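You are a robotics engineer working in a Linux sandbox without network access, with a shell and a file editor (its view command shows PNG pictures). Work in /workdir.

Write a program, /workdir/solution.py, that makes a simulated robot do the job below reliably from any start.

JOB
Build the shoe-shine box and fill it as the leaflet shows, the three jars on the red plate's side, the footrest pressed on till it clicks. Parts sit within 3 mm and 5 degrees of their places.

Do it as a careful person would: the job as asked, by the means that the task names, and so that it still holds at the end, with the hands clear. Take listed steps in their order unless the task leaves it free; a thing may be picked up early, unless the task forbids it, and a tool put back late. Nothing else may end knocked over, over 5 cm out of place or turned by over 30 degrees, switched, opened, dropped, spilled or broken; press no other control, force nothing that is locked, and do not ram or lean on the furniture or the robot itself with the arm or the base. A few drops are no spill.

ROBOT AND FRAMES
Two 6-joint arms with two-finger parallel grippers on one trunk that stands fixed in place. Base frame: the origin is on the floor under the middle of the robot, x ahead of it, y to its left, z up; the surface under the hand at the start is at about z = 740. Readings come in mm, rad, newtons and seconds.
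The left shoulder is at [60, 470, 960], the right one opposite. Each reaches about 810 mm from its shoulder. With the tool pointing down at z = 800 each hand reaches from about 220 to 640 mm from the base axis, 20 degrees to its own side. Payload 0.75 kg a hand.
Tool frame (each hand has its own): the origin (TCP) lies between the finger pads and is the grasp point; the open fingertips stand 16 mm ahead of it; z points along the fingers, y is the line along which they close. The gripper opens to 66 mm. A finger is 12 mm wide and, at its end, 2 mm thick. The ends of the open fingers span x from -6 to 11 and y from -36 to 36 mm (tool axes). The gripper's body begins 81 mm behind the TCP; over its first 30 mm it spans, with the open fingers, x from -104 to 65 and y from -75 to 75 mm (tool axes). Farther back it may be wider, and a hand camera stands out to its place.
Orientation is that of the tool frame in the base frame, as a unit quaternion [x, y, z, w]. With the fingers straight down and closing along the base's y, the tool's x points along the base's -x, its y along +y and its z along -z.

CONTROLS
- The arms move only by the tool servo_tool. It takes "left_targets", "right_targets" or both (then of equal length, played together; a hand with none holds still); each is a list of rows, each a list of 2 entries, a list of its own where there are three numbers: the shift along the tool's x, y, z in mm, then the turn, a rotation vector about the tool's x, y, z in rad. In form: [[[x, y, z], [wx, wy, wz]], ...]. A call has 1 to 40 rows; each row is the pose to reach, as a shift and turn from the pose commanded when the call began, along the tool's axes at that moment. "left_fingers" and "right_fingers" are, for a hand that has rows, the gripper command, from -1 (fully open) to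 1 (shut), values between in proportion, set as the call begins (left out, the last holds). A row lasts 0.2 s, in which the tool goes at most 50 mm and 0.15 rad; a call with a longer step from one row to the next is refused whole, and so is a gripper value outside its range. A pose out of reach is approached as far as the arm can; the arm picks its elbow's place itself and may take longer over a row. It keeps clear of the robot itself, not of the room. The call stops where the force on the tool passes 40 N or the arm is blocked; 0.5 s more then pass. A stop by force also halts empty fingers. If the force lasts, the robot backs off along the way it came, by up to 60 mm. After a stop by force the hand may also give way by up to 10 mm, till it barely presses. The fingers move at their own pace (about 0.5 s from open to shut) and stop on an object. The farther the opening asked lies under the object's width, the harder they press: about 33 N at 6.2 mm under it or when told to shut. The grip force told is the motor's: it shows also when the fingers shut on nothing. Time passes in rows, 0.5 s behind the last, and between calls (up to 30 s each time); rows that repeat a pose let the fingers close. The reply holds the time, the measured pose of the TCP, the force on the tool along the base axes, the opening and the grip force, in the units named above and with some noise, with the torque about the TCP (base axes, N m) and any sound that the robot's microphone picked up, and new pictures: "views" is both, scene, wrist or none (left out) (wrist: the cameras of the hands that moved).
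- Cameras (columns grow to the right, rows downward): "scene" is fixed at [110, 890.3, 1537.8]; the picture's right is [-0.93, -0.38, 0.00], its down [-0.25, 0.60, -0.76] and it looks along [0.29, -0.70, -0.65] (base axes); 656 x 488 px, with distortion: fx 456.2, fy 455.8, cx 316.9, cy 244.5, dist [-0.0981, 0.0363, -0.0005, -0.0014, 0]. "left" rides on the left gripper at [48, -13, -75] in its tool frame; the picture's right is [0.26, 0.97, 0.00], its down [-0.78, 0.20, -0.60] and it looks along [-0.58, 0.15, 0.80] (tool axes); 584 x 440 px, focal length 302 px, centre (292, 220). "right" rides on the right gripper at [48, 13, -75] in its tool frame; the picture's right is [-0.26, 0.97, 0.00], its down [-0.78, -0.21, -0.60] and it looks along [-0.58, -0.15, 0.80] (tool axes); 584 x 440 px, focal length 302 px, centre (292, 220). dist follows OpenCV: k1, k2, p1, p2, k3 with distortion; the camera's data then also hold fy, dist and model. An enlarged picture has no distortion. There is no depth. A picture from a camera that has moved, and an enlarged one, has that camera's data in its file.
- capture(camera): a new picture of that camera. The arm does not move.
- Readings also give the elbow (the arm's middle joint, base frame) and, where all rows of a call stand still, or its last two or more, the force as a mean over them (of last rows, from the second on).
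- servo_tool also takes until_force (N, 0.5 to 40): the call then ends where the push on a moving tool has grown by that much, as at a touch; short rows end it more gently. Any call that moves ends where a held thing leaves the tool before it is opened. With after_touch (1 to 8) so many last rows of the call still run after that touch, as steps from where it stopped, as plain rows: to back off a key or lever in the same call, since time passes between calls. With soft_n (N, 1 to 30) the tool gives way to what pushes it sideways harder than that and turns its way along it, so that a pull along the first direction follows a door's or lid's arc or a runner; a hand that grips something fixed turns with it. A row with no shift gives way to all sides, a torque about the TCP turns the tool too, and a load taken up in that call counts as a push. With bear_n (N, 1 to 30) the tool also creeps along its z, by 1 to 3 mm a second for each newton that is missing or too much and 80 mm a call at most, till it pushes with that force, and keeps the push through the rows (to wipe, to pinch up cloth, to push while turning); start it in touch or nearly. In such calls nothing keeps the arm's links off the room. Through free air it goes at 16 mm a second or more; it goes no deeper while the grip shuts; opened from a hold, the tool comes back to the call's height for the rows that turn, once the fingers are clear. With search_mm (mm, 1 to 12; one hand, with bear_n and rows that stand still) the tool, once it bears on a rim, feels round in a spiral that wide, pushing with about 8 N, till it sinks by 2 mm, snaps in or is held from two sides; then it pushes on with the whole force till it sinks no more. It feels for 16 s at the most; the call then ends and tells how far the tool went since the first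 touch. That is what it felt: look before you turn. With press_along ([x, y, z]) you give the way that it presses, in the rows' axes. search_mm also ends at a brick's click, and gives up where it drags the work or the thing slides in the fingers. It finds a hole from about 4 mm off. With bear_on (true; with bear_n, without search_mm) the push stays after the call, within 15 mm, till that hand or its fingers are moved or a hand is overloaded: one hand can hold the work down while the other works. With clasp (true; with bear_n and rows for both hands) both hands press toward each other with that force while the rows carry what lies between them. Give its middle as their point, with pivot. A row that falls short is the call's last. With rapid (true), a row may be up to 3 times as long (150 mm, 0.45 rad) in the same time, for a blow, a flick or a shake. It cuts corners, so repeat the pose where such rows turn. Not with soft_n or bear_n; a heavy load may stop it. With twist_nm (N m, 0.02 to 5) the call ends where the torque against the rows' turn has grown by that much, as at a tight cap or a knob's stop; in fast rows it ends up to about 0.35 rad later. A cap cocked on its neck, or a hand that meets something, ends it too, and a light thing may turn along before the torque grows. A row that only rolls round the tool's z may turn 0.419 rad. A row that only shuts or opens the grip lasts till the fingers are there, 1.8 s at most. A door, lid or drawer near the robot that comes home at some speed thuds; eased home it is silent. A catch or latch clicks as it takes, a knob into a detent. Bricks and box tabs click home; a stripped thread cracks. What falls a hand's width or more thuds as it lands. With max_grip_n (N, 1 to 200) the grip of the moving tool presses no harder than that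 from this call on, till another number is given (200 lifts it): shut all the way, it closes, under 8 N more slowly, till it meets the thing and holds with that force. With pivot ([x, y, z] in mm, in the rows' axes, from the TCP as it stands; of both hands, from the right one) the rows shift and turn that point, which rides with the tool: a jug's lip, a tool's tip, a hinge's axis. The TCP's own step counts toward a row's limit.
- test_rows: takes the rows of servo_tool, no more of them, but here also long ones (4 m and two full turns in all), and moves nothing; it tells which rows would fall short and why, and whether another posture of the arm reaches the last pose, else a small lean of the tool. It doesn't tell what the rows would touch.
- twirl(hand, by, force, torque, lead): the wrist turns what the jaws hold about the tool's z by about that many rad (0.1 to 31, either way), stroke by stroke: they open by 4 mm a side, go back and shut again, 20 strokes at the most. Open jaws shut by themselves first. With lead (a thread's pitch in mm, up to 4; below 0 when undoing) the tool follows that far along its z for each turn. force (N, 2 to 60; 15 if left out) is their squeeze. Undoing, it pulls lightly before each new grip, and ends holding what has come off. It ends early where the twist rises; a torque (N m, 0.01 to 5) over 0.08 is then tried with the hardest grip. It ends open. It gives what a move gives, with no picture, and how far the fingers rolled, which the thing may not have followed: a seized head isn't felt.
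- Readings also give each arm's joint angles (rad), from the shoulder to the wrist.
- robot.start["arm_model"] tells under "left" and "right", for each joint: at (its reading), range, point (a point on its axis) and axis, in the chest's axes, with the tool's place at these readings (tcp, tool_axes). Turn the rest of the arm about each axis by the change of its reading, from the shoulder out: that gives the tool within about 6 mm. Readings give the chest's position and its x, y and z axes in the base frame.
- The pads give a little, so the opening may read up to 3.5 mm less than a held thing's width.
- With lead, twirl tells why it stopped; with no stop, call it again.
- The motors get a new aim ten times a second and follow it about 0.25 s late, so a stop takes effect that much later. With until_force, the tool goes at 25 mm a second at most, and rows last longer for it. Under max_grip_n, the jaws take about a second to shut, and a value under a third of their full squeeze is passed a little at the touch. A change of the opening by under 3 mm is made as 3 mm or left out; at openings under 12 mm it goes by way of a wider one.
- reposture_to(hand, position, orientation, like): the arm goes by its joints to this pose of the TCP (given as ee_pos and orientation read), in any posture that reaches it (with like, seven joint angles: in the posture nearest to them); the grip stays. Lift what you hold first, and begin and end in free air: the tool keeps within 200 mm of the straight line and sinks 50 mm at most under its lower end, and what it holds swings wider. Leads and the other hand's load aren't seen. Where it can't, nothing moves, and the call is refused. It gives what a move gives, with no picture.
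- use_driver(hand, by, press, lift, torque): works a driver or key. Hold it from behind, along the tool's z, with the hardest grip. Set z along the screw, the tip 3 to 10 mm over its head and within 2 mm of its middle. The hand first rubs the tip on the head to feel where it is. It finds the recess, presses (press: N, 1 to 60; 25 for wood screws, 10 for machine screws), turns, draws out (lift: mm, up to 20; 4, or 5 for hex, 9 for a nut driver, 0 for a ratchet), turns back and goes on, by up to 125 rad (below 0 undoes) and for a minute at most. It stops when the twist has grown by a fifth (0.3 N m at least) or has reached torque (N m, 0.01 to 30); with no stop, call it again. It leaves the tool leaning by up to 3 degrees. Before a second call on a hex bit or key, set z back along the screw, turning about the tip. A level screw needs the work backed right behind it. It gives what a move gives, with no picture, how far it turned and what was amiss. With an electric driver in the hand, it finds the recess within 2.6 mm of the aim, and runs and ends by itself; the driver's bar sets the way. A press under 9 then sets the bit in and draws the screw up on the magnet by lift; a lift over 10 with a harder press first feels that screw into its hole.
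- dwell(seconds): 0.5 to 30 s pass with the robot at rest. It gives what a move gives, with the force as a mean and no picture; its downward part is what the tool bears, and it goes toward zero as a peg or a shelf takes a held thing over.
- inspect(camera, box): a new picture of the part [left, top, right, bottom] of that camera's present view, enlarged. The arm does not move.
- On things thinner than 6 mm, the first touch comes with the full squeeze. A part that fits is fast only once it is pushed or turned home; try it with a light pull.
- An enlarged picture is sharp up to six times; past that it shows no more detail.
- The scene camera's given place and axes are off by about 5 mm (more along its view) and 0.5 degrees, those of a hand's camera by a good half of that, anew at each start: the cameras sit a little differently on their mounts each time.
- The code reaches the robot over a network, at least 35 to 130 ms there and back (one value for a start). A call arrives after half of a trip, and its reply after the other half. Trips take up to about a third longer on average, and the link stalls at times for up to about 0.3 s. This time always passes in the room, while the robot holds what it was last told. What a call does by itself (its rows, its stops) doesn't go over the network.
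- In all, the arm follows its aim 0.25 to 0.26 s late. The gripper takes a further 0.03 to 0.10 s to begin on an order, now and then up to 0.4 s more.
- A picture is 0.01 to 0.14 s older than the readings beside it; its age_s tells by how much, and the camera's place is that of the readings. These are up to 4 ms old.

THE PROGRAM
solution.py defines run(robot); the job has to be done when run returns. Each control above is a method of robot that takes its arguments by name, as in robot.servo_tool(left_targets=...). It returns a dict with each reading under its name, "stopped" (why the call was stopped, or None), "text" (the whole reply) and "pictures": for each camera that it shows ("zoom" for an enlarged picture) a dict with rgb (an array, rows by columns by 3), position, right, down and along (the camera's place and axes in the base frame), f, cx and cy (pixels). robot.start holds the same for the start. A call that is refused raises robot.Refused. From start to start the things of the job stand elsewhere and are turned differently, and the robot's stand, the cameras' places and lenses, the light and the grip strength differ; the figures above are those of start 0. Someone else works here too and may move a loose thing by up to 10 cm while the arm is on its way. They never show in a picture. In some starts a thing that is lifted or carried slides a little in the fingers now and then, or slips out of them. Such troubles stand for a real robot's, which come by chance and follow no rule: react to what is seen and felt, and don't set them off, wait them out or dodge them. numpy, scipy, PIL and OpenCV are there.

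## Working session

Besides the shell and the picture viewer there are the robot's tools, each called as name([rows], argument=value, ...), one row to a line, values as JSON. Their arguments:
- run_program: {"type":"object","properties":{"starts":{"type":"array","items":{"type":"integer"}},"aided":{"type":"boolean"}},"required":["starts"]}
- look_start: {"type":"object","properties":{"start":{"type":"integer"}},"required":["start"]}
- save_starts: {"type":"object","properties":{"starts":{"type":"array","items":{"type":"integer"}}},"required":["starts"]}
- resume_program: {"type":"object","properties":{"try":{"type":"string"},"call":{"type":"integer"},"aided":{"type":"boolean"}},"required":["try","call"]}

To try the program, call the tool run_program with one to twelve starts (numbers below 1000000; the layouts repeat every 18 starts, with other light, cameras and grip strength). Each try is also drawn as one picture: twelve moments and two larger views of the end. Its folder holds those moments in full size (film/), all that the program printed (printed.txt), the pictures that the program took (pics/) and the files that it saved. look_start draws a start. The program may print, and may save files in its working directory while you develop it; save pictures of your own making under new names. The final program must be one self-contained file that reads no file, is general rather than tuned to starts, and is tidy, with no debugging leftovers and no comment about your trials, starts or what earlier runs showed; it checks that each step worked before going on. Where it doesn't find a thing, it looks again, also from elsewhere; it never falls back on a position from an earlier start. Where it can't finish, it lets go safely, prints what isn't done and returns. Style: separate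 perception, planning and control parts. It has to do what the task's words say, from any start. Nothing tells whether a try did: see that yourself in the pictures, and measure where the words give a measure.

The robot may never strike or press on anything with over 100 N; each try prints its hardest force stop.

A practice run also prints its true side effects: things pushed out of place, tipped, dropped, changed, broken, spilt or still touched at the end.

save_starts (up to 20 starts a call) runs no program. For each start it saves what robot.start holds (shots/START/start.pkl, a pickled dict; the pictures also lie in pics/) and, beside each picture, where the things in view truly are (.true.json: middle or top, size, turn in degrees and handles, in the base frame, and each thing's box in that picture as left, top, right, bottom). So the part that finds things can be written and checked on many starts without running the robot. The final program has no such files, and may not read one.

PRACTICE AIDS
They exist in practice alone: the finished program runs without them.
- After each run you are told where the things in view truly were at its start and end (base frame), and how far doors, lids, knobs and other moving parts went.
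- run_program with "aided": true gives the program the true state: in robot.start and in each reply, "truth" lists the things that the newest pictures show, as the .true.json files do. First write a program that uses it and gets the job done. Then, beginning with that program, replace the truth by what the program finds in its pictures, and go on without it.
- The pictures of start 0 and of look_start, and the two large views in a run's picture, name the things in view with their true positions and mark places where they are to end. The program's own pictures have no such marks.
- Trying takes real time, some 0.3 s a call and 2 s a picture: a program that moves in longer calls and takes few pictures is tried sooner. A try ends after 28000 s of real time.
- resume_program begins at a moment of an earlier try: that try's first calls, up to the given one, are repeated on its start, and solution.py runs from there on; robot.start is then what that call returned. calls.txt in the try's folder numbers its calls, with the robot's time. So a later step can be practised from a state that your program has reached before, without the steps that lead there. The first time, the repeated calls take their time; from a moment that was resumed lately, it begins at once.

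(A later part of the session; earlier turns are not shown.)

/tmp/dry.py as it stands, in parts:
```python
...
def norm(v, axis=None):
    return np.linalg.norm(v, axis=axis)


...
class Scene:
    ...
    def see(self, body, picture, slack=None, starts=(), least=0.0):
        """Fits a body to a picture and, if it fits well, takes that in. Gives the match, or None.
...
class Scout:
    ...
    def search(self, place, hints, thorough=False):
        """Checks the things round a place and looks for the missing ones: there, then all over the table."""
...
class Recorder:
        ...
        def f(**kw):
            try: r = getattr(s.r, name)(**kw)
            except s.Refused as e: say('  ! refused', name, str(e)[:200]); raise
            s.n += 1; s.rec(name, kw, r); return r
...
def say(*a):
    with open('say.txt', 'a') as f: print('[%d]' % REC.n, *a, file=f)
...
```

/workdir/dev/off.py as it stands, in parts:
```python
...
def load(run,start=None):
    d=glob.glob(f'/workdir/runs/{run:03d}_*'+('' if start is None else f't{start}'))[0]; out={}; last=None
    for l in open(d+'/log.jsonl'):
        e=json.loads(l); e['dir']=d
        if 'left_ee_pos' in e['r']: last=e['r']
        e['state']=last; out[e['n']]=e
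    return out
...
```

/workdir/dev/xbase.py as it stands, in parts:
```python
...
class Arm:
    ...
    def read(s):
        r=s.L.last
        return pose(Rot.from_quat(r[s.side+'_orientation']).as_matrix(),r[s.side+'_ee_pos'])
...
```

View /workdir/dev/v/a.png

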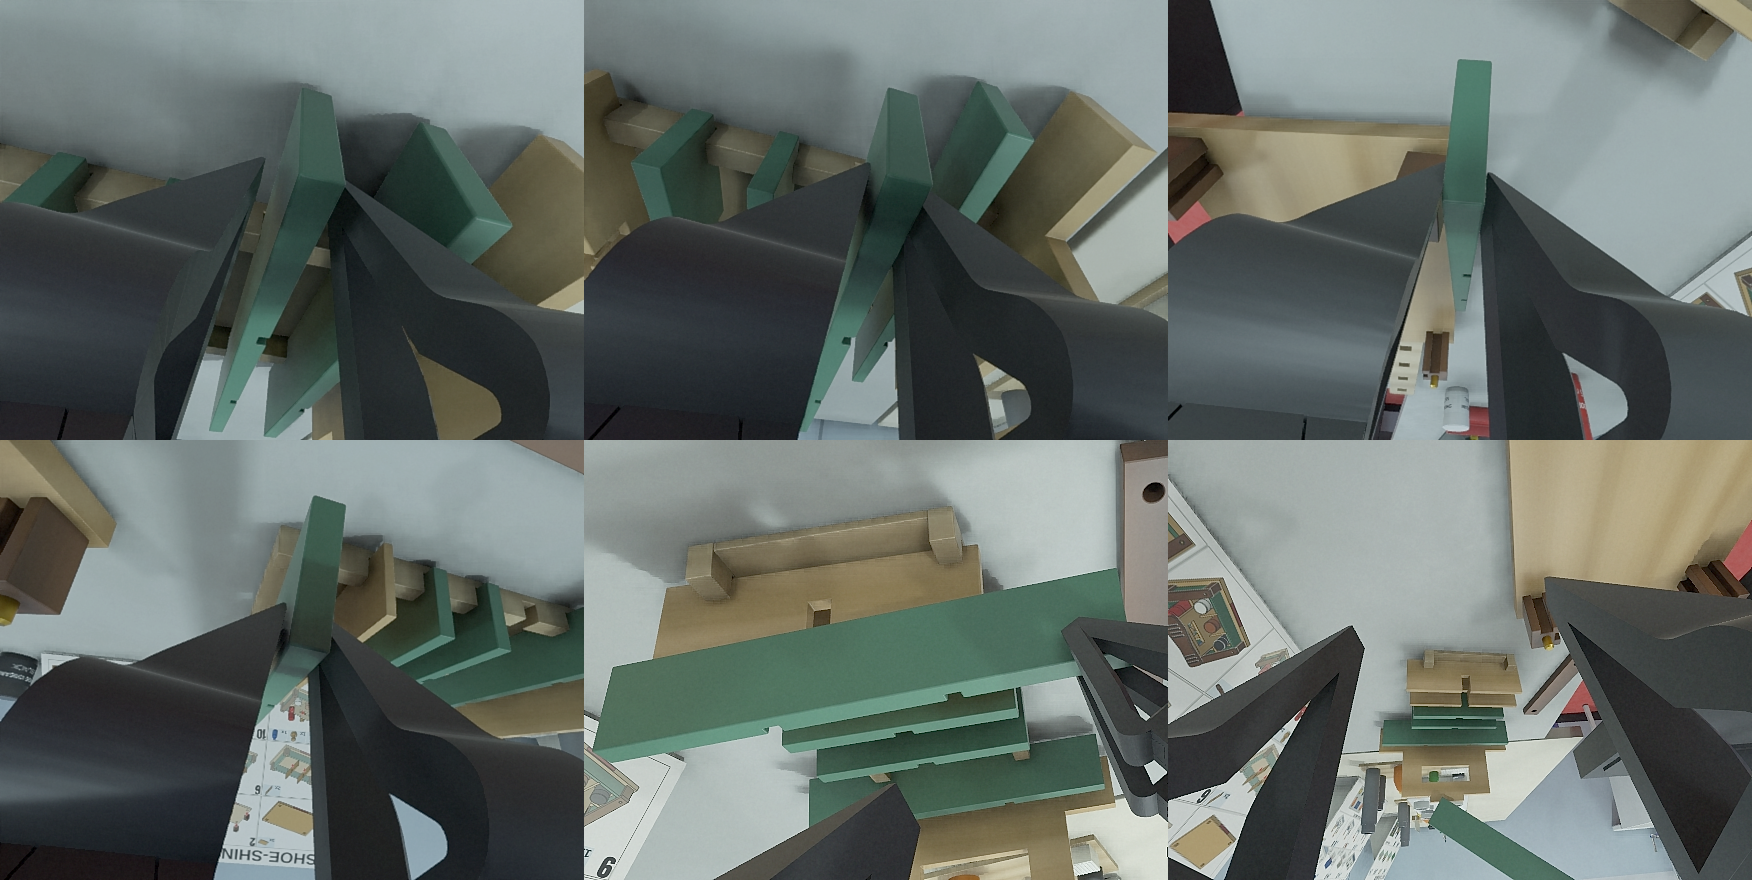

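```bash
cd /workdir && cat > /tmp/slides.py <<'EOF'
import glob,re,json,numpy as np
num=r'\[([^\]]*)\]'
for d in sorted(glob.glob('runs/03[0-9]_start*')):
    try: see=open(d+'/see.txt').read().splitlines(); say=open(d+'/say.txt').read().splitlines()
    except: continue
    picks=[(int(l[1:l.index(']')]),l) for l in say if '] pick ' in l]
    L={}
    for l in open(d+'/log.jsonl'):
        e=json.loads(l); L[e['n']]=e
    for l in see:
        m=re.match(r'\[(\d+)\] (.*?) (MOVED|NO) (\S+) n (\d+) s \S+ '+num+' '+num+' sd '+num,l)
        if not m or m[2]=='box floor' or m[3]=='NO': continue
        n=int(m[1]); t=np.array(m[6].split(),float); r=np.array(m[7].split(),float)
        if np.linalg.norm(t)<5 and np.linalg.norm(r[:2])<5: continue
        p=[x for x in picks if x[0]<n]
        if not p or m[2] not in p[-1][1] or L[n]['call']!='capture': continue
        side=L[n]['kw']['camera']
        if side not in p[-1][1] or not L[n-1]['r'].get(side+'_grasp_force',0)>10: continue
        print(d[5:],n,'+%d'%(n-p[-1][0]),m[2],m[4],t,r,'grasp',re.search(num+'$',p[-1][1])[1].split()[:3],len(L[n-1]['kw'].get(side+'_targets',[])))
EOF
python3 /tmp/slides.py; grep -h "held thing left" runs/03[0-9]_start*/say.txt | wc -l; ls -d runs/03[0-9]_start* | wc -l
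```

```text
030_start40 299 +11 corner post 0.24/0.30/0.80 [ -6.1  -0.9 -14.2] [-0.1 39.5  0.4] grasp ['0.', '0.', '24.'] 8
030_start40 661 +16 divider 0.49/0.77/0.77 [ 2.2 -0.1 -3.2] [-0.1 -5.3  0.1] grasp ['20.', '0.', '33.'] 4
032_start68 129 +11 corner post 0.19/0.20/0.82 [ 16.3   0.4 -21.7] [  0.5 -52.7  -0.3] grasp ['0.', '0.', '24.'] 9
032_start68 329 +13 long panel 0.25/0.54/0.75 [ -1.6  -0.4 -16.9] [-0.2  0.3  0.4] grasp ['-92.', '0.', '33.'] 9
034_start59 366 +11 long panel 0.59/0.78/0.78 [4.4 0.2 4. ] [-0.5 -3.5 -0.7] grasp ['22.', '0.', '33.'] 7
034_start61 547 +12 divider 0.57/0.73/0.73 [ 3.8 -1.8 -3. ] [-0.6 -2.5  0.6] grasp ['-36.', '0.', '33.'] 8
035_start63 227 +12 corner post 0.26/0.38/0.78 [ -5.3  -0.7 -17.7] [-1.2 20.8 -1.1] grasp ['0.', '0.', '24.'] 8
035_start64 463 +12 short panel 0.49/0.55/0.78 [ -0.5   0.3 -18. ] [ 0.3 -0.3 -0.1] grasp ['-18.', '0.', '33.'] 9
035_start71 263 +13 long panel 0.58/0.73/0.82 [ 0.7  2.9 -7.6] [ 3.1 -3.8  0.1] grasp ['75.', '0.', '33.'] 17
035_start71 408 +13 short panel 0.59/0.76/0.76 [ 3.5  3.3 -3.3] [ 3.8 -2.7  0.1] grasp ['18.', '0.', '33.'] 21
035_start71 521 +12 divider 0.55/0.78/0.78 [  3.2   0.2 -10.4] [ 0.4 -6.9 -0.3] grasp ['20.', '0.', '33.'] 7
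035_start71 523 +14 divider 0.39/0.69/0.69 [-0.9  0.4 -5.4] [0.3 4.  0.3] grasp ['20.', '0.', '33.'] 27
036_start72 275 +14 long panel 0.43/0.82/0.82 [-1.4  0.6 -5.7] [0.3 3.1 0.3] grasp ['-106.', '0.', '33.'] 23
036_start77 180 +13 corner post 0.29/0.26/0.75 [  1.5   7.4 -10. ] [27.2 -0.7  1.9] grasp ['0.', '0.', '24.'] 7
036_start82 320 +13 long panel 0.29/0.79/0.79 [-1.8 -0.2 -9.1] [-0.   4.7 -0.2] grasp ['-106.', '0.', '33.'] 18
036_start82 585 +14 divider 0.27/0.69/0.69 [ 2.4  0.3 -4.9] [ 0.7 -5.3 -0.1] grasp ['20.', '0.', '33.'] 15
036_start83 66 +15 corner post 0.33/0.75/0.75 [ -0.6  -0.9 -14.8] [ 7.6 -0.3 -0.2] grasp ['0.', '0.', '24.'] 8
036_start85 348 +14 long panel 0.37/0.79/0.79 [-1.9 -0.2 -7.5] [-0.1  4.3 -0.1] grasp ['-106.', '0.', '33.'] 13
036_start86 215 +15 corner post 0.36/0.74/0.74 [-0.5 -4.8 -2.1] [-7.5  0.5 -0.1] grasp ['0.', '0.', '36.'] 4
036_start86 573 +15 short panel 0.37/0.75/0.75 [ 2.8  0.2 -4.3] [ 0.2 -5.  -0.2] grasp ['18.', '0.', '33.'] 27
036_start86 1211 +15 can 0.31/0.62/0.62 [-2.5  2.5 -3.6] [ 1.8  1.7 -0. ] grasp ['0.', '0.', '85.'] 20
038_start118 469 +14 long panel 0.50/0.83/0.83 [-0.7  0.1 -8.7] [-0.7  3.9  0.1] grasp ['-106.', '0.', '33.'] 27
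038_start121 454 +14 long panel 0.33/0.85/0.85 [ -4.2   0.9 -15.4] [0.4 8.4 0.4] grasp ['-106.', '0.', '33.'] 11
038_start121 606 +12 long panel 0.33/0.60/0.83 [  0.3   1.4 -19.8] [ 0.3 -0.1  0.2] grasp ['-106.', '0.', '33.'] 7
038_start121 660 +12 long panel 0.25/0.82/0.82 [-1.6  0.  -5.7] [0.  1.8 0. ] grasp ['0.', '0.', '33.'] 20
038_start121 1118 +16 black jar 0.28/0.76/0.76 [-4.4  3.5 -3.3] [ 2.4  3.7 -0.2] grasp ['2.89', '-5.01', '66.95'] 25
038_start121 1177 +16 brush 0.36/0.81/0.81 [ 3.7  0.1 -6.1] [ 0.1 -3.1 -0. ] grasp ['-0.88', '-0.88', '73.'] 22
038_start122 424 +13 long panel 0.49/0.79/0.86 [  0.   -1.  -15.2] [0.  1.1 0.3] grasp ['22.', '0.', '33.'] 9
038_start123 232 +14 corner post 0.08/0.25/0.80 [ -7.    0.1 -20.6] [ 0.4 28.3 -0.7] grasp ['0.', '0.', '24.'] 17
038_start123 453 +12 short panel 0.27/0.48/0.72 [ -0.3   0.2 -17.5] [0.3 0.7 0.2] grasp ['18.', '0.', '33.'] 8
038_start124 369 +14 long panel 0.08/0.21/0.47 [-20.2   7.5 -48.1] [-2.5 25.5  7.7] grasp ['-92.', '0.', '33.'] 16
038_start124 372 +17 long panel 0.05/0.68/0.68 [-0.9 -0.8 -9.6] [ 3.7  3.9 -3.8] grasp ['-92.', '0.', '33.'] 20
038_start125 396 +10 long panel 0.45/0.80/0.80 [ -0.4   0.4 -10.5] [-0.4 -0.7 -0.1] grasp ['75.', '0.', '33.'] 8
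038_start125 439 +13 long panel 0.39/0.83/0.83 [-1.8  0.3 -8.5] [0.1 4.3 0.1] grasp ['-106.', '0.', '33.'] 21
038_start125 954 +14 bottle 0.20/0.65/0.65 [ 0.1  0.  -5.6] [-0.   0.9  0. ] grasp ['0.', '0.', '55.'] 27
038_start126 62 +11 corner post 0.15/0.21/0.82 [  6.8   1.4 -18.3] [ -0.2 -36.6   0.5] grasp ['0.', '0.', '24.'] 8
038_start126 403 +14 long panel 0.43/0.77/0.77 [-1.1  1.  -4.8] [0.2 2.6 0.6] grasp ['-106.', '0.', '33.'] 20
038_start126 584 +13 divider 0.40/0.59/0.69 [  1.5  -0.2 -16.7] [-0.5  2.6  0.7] grasp ['20.', '0.', '33.'] 9
038_start127 609 +14 long panel 0.32/0.63/0.63 [ 0.2 -0.2 -5.8] [-0.1 -2.8  0.3] grasp ['75.', '0.', '33.'] 28
038_start127 1044 +14 white jar 0.35/0.88/0.88 [ 1.9 -1.  -5.8] [-0.8 -1.4 -0. ] grasp ['-2.41', '-0.65', '68.04'] 17
14
46
```

```bash
cd /workdir && grep -v -E "hover|   at |^\[[0-9]+\] (corner|long|short|divider|handle|rail) " runs/038_start118/say.txt | cut -c1-200 | grep -v -E "place$|stage$|left True|CHECKPOINT|pick (corner|long|short|div)" | head -60
```

```text
[48] calibrate right False 0 0.81
[48] missing {'white jar': 1}
[112] searched {} [('white jar', array([480.97, 605.69, 773.25,   1.23,  -1.23,  -1.2 ]))]
[115] floor move [-38.11 -22.  ] 1
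[186] drag [array([-41.46, -23.53,   0.32]), array([-39.59, -22.53,   1.93])] [array([ 7.6, -9.2, -3.3]), array([11.9, 11.5,  8.3])]
[748] pick handle board left [  0.     0.   120.    -0.    -2.62  -0.  ]
[795] pick rail right [52.99  0.   20.5   0.    3.14  0.  ]
[801] SETBACK the rail has moved
[801] pick rail left [52.99  0.   20.5   0.    3.14  0.  ]
[837] pick rail right [-47.01   0.    20.5    0.    -3.14  -0.  ]
[843] SETBACK the rail is not where it was
[863] searched {} [('rail', array([ 273.71, -173.51,  739.8 ,   -0.  ,   -0.01,    1.56]))]
[863] pick rail right [52.99  0.   20.5   0.    3.14  0.  ]
[898] pick brown jar right [-3.08  3.08 67.54  2.85 -1.18  0.19]
[919] stand 0 [-0.48  0.11  1.58] tilt 0.0
[922] pick black jar right [ 2.28  8.52 64.92  1.64 -2.14  0.44]
[943] stand 0 [-0.05  0.08 -0.39] tilt 3.4
[946] pick white jar left [ 0.    7.3  66.09  1.76  1.76 -0.73]
[974] stand 3 [ 0.12 -0.22  9.83] tilt 0.3
[986] pick brush right [ 0.93  0.25 80.24 -0.39  2.99  0.03]
[1008] stand 0 [ 0.21  0.28 -0.17] tilt 6.9
[1011] pick bottle right [ -1.08   4.04 106.6    1.64   2.14  -0.44]
[1044] stand 10 [-0.21  0.84  5.47] tilt 0.3
[1047] pick can right [ 0.    0.   85.    0.    2.62  0.  ]
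[1072] stand 4 [0.06 0.42 0.06] tilt 0.1
[1097] searched {} [('rail', array([ 467.03, -148.16,  805.77,    0.  ,   -0.  ,    0.06]))]
[1097] final [('corne', '0.5/0.3'), ('corne', '0.5/0.2'), ('corne', '0.3/0.4'), ('corne', '0.6/0.8'), ('long ', '0.4/0.1'), ('long ', '0.9/0.2'), ('short', '0.3/0.6'), ('short', '0.4/0.5'), ('divid', 
[1097] SETBACK there is no way to take the white jar
[1097] NOTE shove white jar
[1107] shove True [-147.82   49.84    0.  ] [-147.55   50.31   -0.48] [ 5.4  6.9 -2.4]
[1109] SETBACK the white jar is not where it was
[1173] searched {'white jar': 1} [('rail', array([ 467.03, -148.18,  805.81,    0.  ,   -0.  ,    0.06]))]
[1173] SETBACK there is no way to take the white jar
[1237] searched {'white jar': 1} [('rail', array([ 467.04, -148.24,  805.81,    0.01,   -0.  ,    0.06]))]
[1237] SETBACK there is no way to take the white jar
[1302] searched {'white jar': 1} [('rail', array([ 466.99, -148.27,  805.81,    0.01,   -0.  ,    0.06]))]
[1302] SETBACK there is no way to take the white jar
[1366] searched {'white jar': 1} [('rail', array([ 467.  , -148.31,  805.79,    0.01,   -0.  ,    0.06]))]
[1366] SETBACK there is no way to take the white jar
[1432] searched {'white jar': 1} [('rail', array([ 466.99, -148.34,  805.78,    0.01,    0.  ,    0.06]))]
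[1432] SETBACK there is no way to take the white jar
[1497] searched {'white jar': 1} [('rail', array([ 467.  , -148.35,  805.79,    0.01,    0.  ,    0.06]))]
[1497] SETBACK there is no way to take the white jar
[1563] searched {'white jar': 1} [('rail', array([ 466.98, -148.36,  805.8 ,    0.01,    0.  ,    0.06]))]
[1563] SETBACK there is no way to take the white jar
[1629] searched {'white jar': 1} [('rail', array([ 466.95, -148.38,  805.8 ,    0.01,    0.  ,    0.06]))]
[1629] SETBACK there is no way to take the white jar
```

View /workdir/runs/038_start118/film.png

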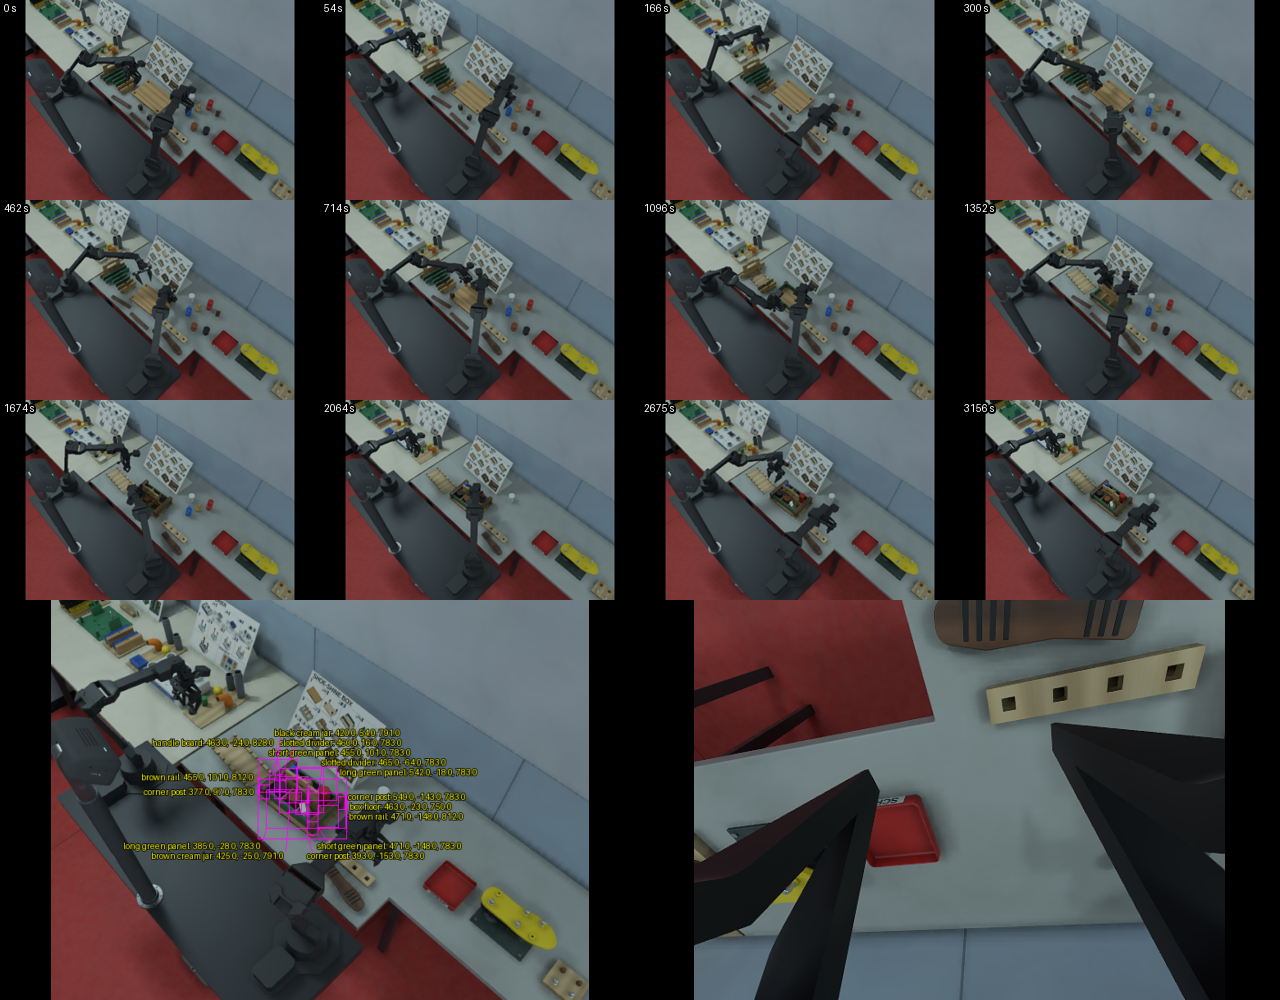

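```bash
cd /workdir && python3 - <<'EOF'
import json,glob
for s in range(18):
    seen={}
    for c in ['scene','left','right']:
        for t in json.load(open(f'shots/{s}/pics/000_{c}.true.json'))['things']: seen[(t['name'],tuple(t['centre']))]=t
    print(s,[(n.split()[0] if 'jar' in n else n[:9],tuple(int(x) for x in c)) for n,c in seen if not any(w in n for w in ('panel','divider','rail','handle','floor','post'))])
EOF
python3 - <<'EOF'
import cv2,numpy as np,glob
d='/workdir/runs/038_start118/'
fs=[f for f in sorted(glob.glob(d+'p00*right*')) if int(f.split('/')[-1][1:5])<=48]+[f for f in sorted(glob.glob(d+'p09[45]*left*'))][:1]; print(fs)
ims=[cv2.imread(f) for f in fs]
ims=[cv2.resize(i,(438,330)) for i in ims][:12]
cv2.imwrite('/workdir/dev/v/a.png',np.vstack([np.hstack(ims[k:k+4]) for k in (0,4,8)]))
EOF
```

```text
0 [('black', (704, -304, 771)), ('brown', (667, -149, 771))]
1 [('black', (551, -428, 771)), ('brown', (667, -200, 771))]
2 [('black', (590, -337, 771)), ('brown', (467, -105, 771))]
3 [('black', (482, -393, 771)), ('white', (663, -415, 771))]
4 [('black', (512, -399, 771)), ('brown', (516, -261, 771))]
5 [('black', (770, -304, 771)), ('brown', (639, -145, 771))]
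6 [('black', (571, -179, 771)), ('brown', (479, -177, 771))]
7 [('black', (475, -397, 771)), ('brown', (478, -294, 771))]
8 [('black', (391, -500, 771)), ('brown', (692, -349, 771)), ('white', (569, -431, 771))]
9 [('black', (365, -396, 771)), ('brown', (470, -165, 771))]
10 [('black', (553, -505, 771)), ('brown', (517, -422, 771))]
11 [('black', (607, -377, 771)), ('brown', (570, -299, 771))]
12 [('black', (413, -357, 771)), ('brown', (597, -217, 771))]
13 [('black', (484, -434, 771)), ('brown', (568, -222, 771))]
14 [('black', (545, -479, 771)), ('brown', (705, -171, 771))]
15 [('black', (672, -301, 771)), ('brown', (613, -503, 771))]
16 [('black', (690, -137, 771)), ('brown', (582, -216, 771))]
17 [('black', (475, -326, 771)), ('brown', (662, -69, 771))]
['/workdir/runs/038_start118/p0028_right.png', '/workdir/runs/038_start118/p0030_right.png', '/workdir/runs/038_start118/p0032_right.png', '/workdir/runs/038_start118/p0034_right.png', '/workdir/runs/038_start118/p0036_right.png', '/workdir/runs/038_start118/p0038_right.png', '/workdir/runs/038_start118/p0040_right.png', '/workdir/runs/038_start118/p0042_right.png', '/workdir/runs/038_start118/p0044_right.png', '/workdir/runs/038_start118/p0046_right.png', '/workdir/runs/038_start118/p0048_right.png', '/workdir/runs/038_start118/p0949_left.png']
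```

View /workdir/dev/v/a.png

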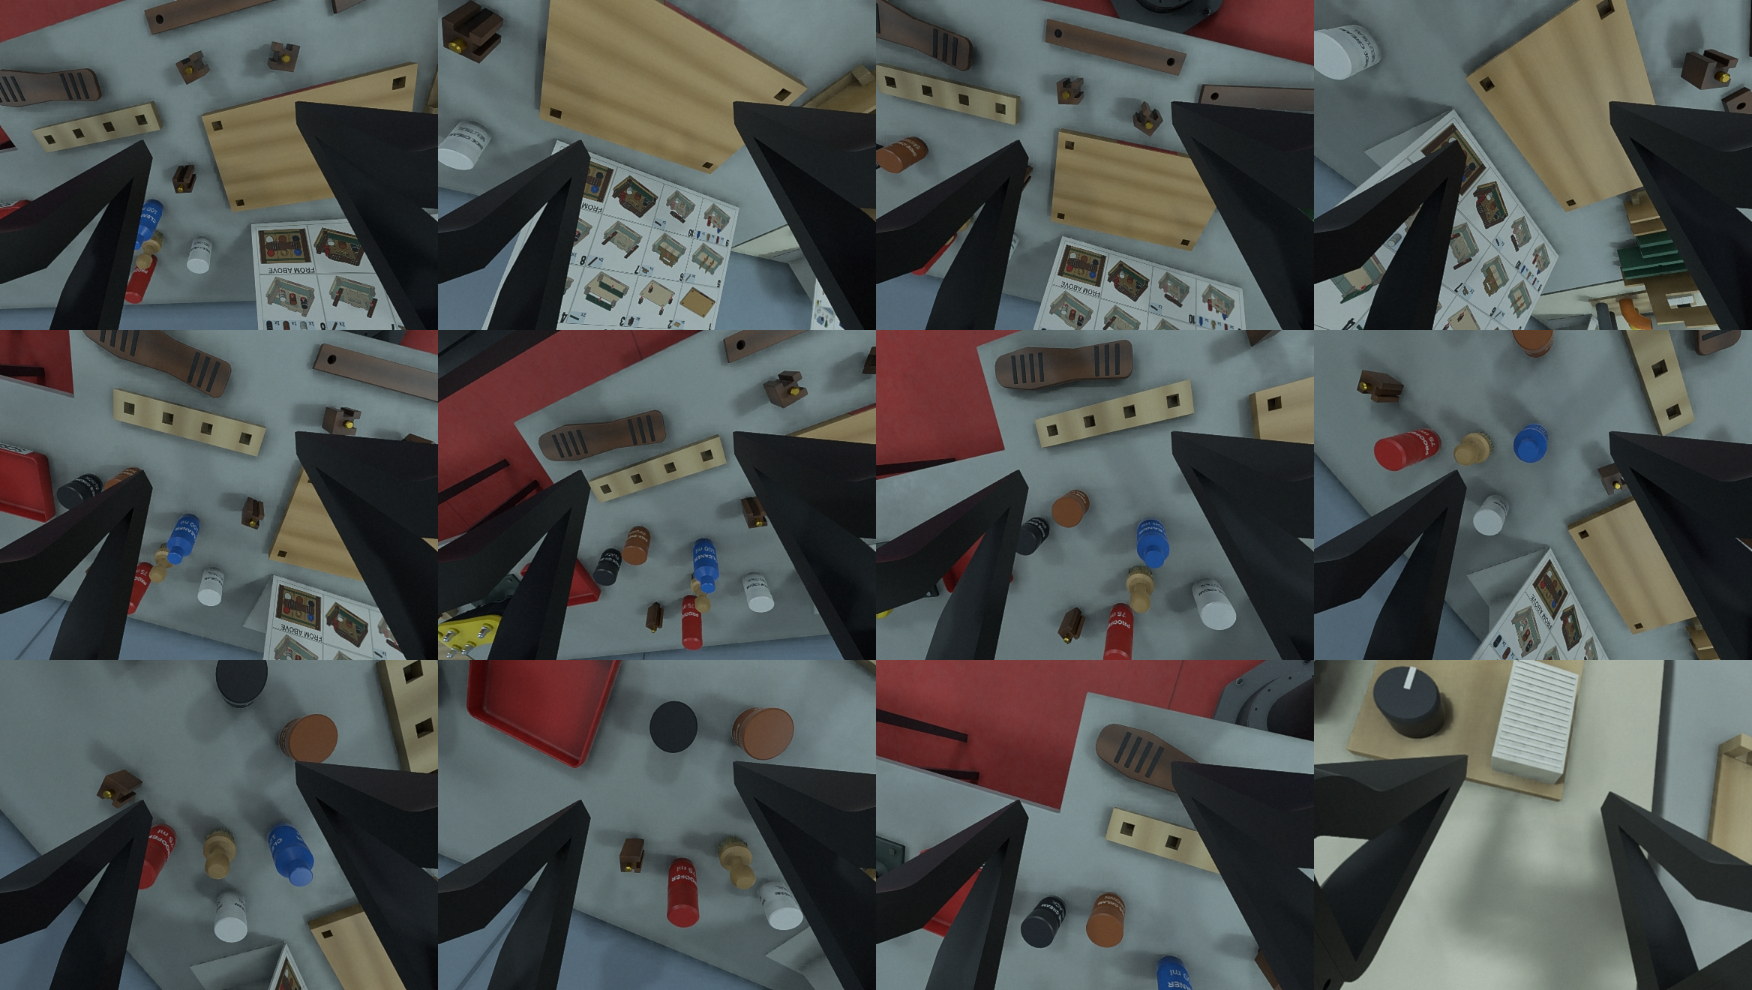

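```bash
cd /workdir; ls; ls src dev; wc -l src/*; cat dev/ed.py; cat dev/off.py
```

```text
__pycache__
dev
pics
runs
shots
solution.py
src
src_v1
start0
dev:
acc.py
acc2.py
build.sh
c1.py
c2.py
c3.py
c4.py
cal6.pkl
calls.py
ck.txt
clean.py
cs.py
drops.py
dry.sh
dryall.sh
e1.py
e2.py
e3.py
e4.py
e5.py
e6.py
e7.py
e8.py
ed.py
fit0.py
fitround.py
g1.pkl
g1.py
g10.py
g11.py
g12.py
g2.py
g3.py
g4.py
g5.py
g6.py
g7.py
g8.py
g9.py
gd.py
geo0.py
j1.py
j10.py
j11.py
j12.py
j2.py
j3.py
j4.py
j5.py
j6.py
j7.py
j8.py
j9.py
mock.py
mont.py
off.py
p1.py
p2.py
p3.py
p4.py
plan.py
q1.py
q10.py
q2.py
q3.py
q4.py
q5.py
q6.py
q7.py
q8.py
q9.py
r1.py
r2.py
r3.py
r4.py
r5.py
r6.py
r7.py
rec.py
rep.sh
replay.py
s1.py
show.py
strip.py
sum.py
t1.py
t2.py
t3.py
t4.py
t5.py
t6.py
t7.py
turn.py
v
why.py
x1.py
x2.py
x3.py
x4.py
x5.py
x6.py
x7.py
x8.py
x9.py
xbase.py

src:
a_geometry.py
b_robot.py
c_parts.py
d_belief.py
e_vision.py
f_search.py
g_grasps.py
h_planning.py
i_transfer.py
j_control.py
k_moves.py
l_fitting.py
m_job.py
   346 src/a_geometry.py
   151 src/b_robot.py
   186 src/c_parts.py
    92 src/d_belief.py
   347 src/e_vision.py
   352 src/f_search.py
   230 src/g_grasps.py
   229 src/h_planning.py
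   376 src/i_transfer.py
   215 src/j_control.py
   475 src/k_moves.py
   124 src/l_fitting.py
   184 src/m_job.py
  3307 total
import glob
def _f(f): return '/workdir/'+f if '/' in f else glob.glob('/workdir/src/'+f+'*')[0]
def sub(f,a,b,cnt=1):
    f=_f(f); s=open(f).read(); assert a in s,(f,a); open(f,'w').write(s.replace(a,b,cnt))
def cut(f,a,b,new):
    f=_f(f); s=open(f).read(); i=s.index(a); j=s.index(b,i) if b else len(s); open(f,'w').write(s[:i]+new+s[j:])
# offline helpers on top of the real code
import glob,json,pickle,sys,time
exec(compile(''.join(open(f).read() for f in sorted(glob.glob('/workdir/src/*.py'))),'/tmp/all.py','exec'))
open('/tmp/all.py','w').write(''.join(open(f).read() for f in sorted(glob.glob('/workdir/src/*.py'))))
np.set_printoptions(suppress=True,linewidth=200,precision=2)
def load(run,start=None):
    d=glob.glob(f'/workdir/runs/{run:03d}_*'+('' if start is None else f't{start}'))[0]; out={}; last=None
    for l in open(d+'/log.jsonl'):
        e=json.loads(l); e['dir']=d
        if 'left_ee_pos' in e['r']: last=e['r']
        e['state']=last; out[e['n']]=e
    return out
def data(e):
    cam=list(e['r']['pics'])[0]; p=dict(e['r']['pics'][cam]); p['rgb']=cv2.imread(f"{e['dir']}/p{e['n']:04d}_{cam}.png")[:,:,::-1]; return p
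def draw(pic,bodies,blockers,k=1,text='',gain=1.3):
    im=(255*(pic.smooth.clip(0,255)/255.)**(1/gain)).astype(np.uint8)[:,:,::-1].copy()
    if k!=1: im=cv2.resize(im,None,fx=k,fy=k,interpolation=cv2.INTER_CUBIC)
    for b in bodies:
        E=Edges(pic,b,b.world(),blockers)
        if not len(E): continue
        o,c=E.nearest(2)
        for u,t,a,w in zip(E.pixels,E.along,o,c):
            p,q=[tuple((((u+s*1.2*t+.5)*k-.5)*16).round().astype(int)) for s in(-1,1)]
            cv2.line(im,p,q,(0,255,255) if abs(a)<1 and w>.3 else (255,0,255),1,cv2.LINE_8,4)
    cv2.putText(im,text,(3,14),0,0.5,(255,255,255)); return im
def sheet(ims,cols=3,name='a'):
    h=max(i.shape[0] for i in ims); w=max(i.shape[1] for i in ims); W=np.zeros((h*((len(ims)+cols-1)//cols),w*cols,3),np.uint8)
    for k,i in enumerate(ims): W[h*(k//cols):h*(k//cols)+i.shape[0],w*(k%cols):w*(k%cols)+i.shape[1]]=i
    cv2.imwrite(f'/workdir/dev/v/{name}.png',W)
def truth(start):
    seen={}
    for c in ['scene','left','right']:
        for t in json.load(open(f'/workdir/shots/{start%18}/pics/000_{c}.true.json'))['things']: seen[(t['name'],tuple(t['centre']))]=t
    return list(seen.values())
class Fake:
    Refused=Exception
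    def __init__(s,r): s.start=r
exec(open('/workdir/dev/rec.py').read().split('def checkpoint')[0])
def cases(pattern,kinds=None):
    for d in sorted(glob.glob('/workdir/runs/'+pattern)):
        if not os.path.exists(d+'/cases.pkl'): continue
        f=open(d+'/cases.pkl','rb'); L={}
        for l in open(d+'/log.jsonl'):
            if '"pics": {"' in l: e=json.loads(l); e['dir']=d; L[e['n']]=e
        while 1:
            try: c=pickle.load(f)
            except EOFError: break
            if c['n'] in L and c['me']>=0 and (kinds is None or any(k in c['kind'] for k in kinds)): c['e']=L[c['n']]; c['id']='%s:%d'%(d.split('start')[-1],c['n']); c['zoom']=c['e']['call']=='inspect'; yield c
def setup(c):
    K={v.name:v for v in globals().values() if isinstance(v,Kind)}; cam=Camera(c['cam'],None); cam.grey=c['grey']
    pic=Picture(data(c['e']),cam,[Body(eval(k),T) for k,T in c['screens']]); pic.grey=c['grey']; things=[Body(K[k],T) for k,T,_ in c['things']]
    for b,t in zip(things,c['things']):
        if t[2]: b.attach(things[0])
    return pic,things[c['me']],things
def crop(pic,m,k=330,text='',marks=True):
    px=np.vstack([e.pixels for e in m.edges]); c=(px.min(0)+px.max(0))/2; s=k/(np.ptp(px,axis=0).max()*1.25+10); A=np.array([[s,0,k/2-s*c[0]],[0,s,k/2-s*c[1]]])
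    im=cv2.warpAffine((255*(pic.smooth.clip(0,255)/255.)**.65).astype(np.uint8)[:,:,::-1],A,(k,k),flags=cv2.INTER_CUBIC)
    for u,t,w in zip(px,np.vstack([e.along for e in m.edges]),m.fits if marks else []):
        p,q=[tuple(((A@np.r_[u+g*1.5/s*t,1])*16).round().astype(int)) for g in(-1,1)]; cv2.line(im,p,q,(0,255,255) if w>.3 else (255,0,255),1,cv2.LINE_8,4)
    cv2.putText(im,text,(3,14),0,.45,(255,255,255)); return im
```

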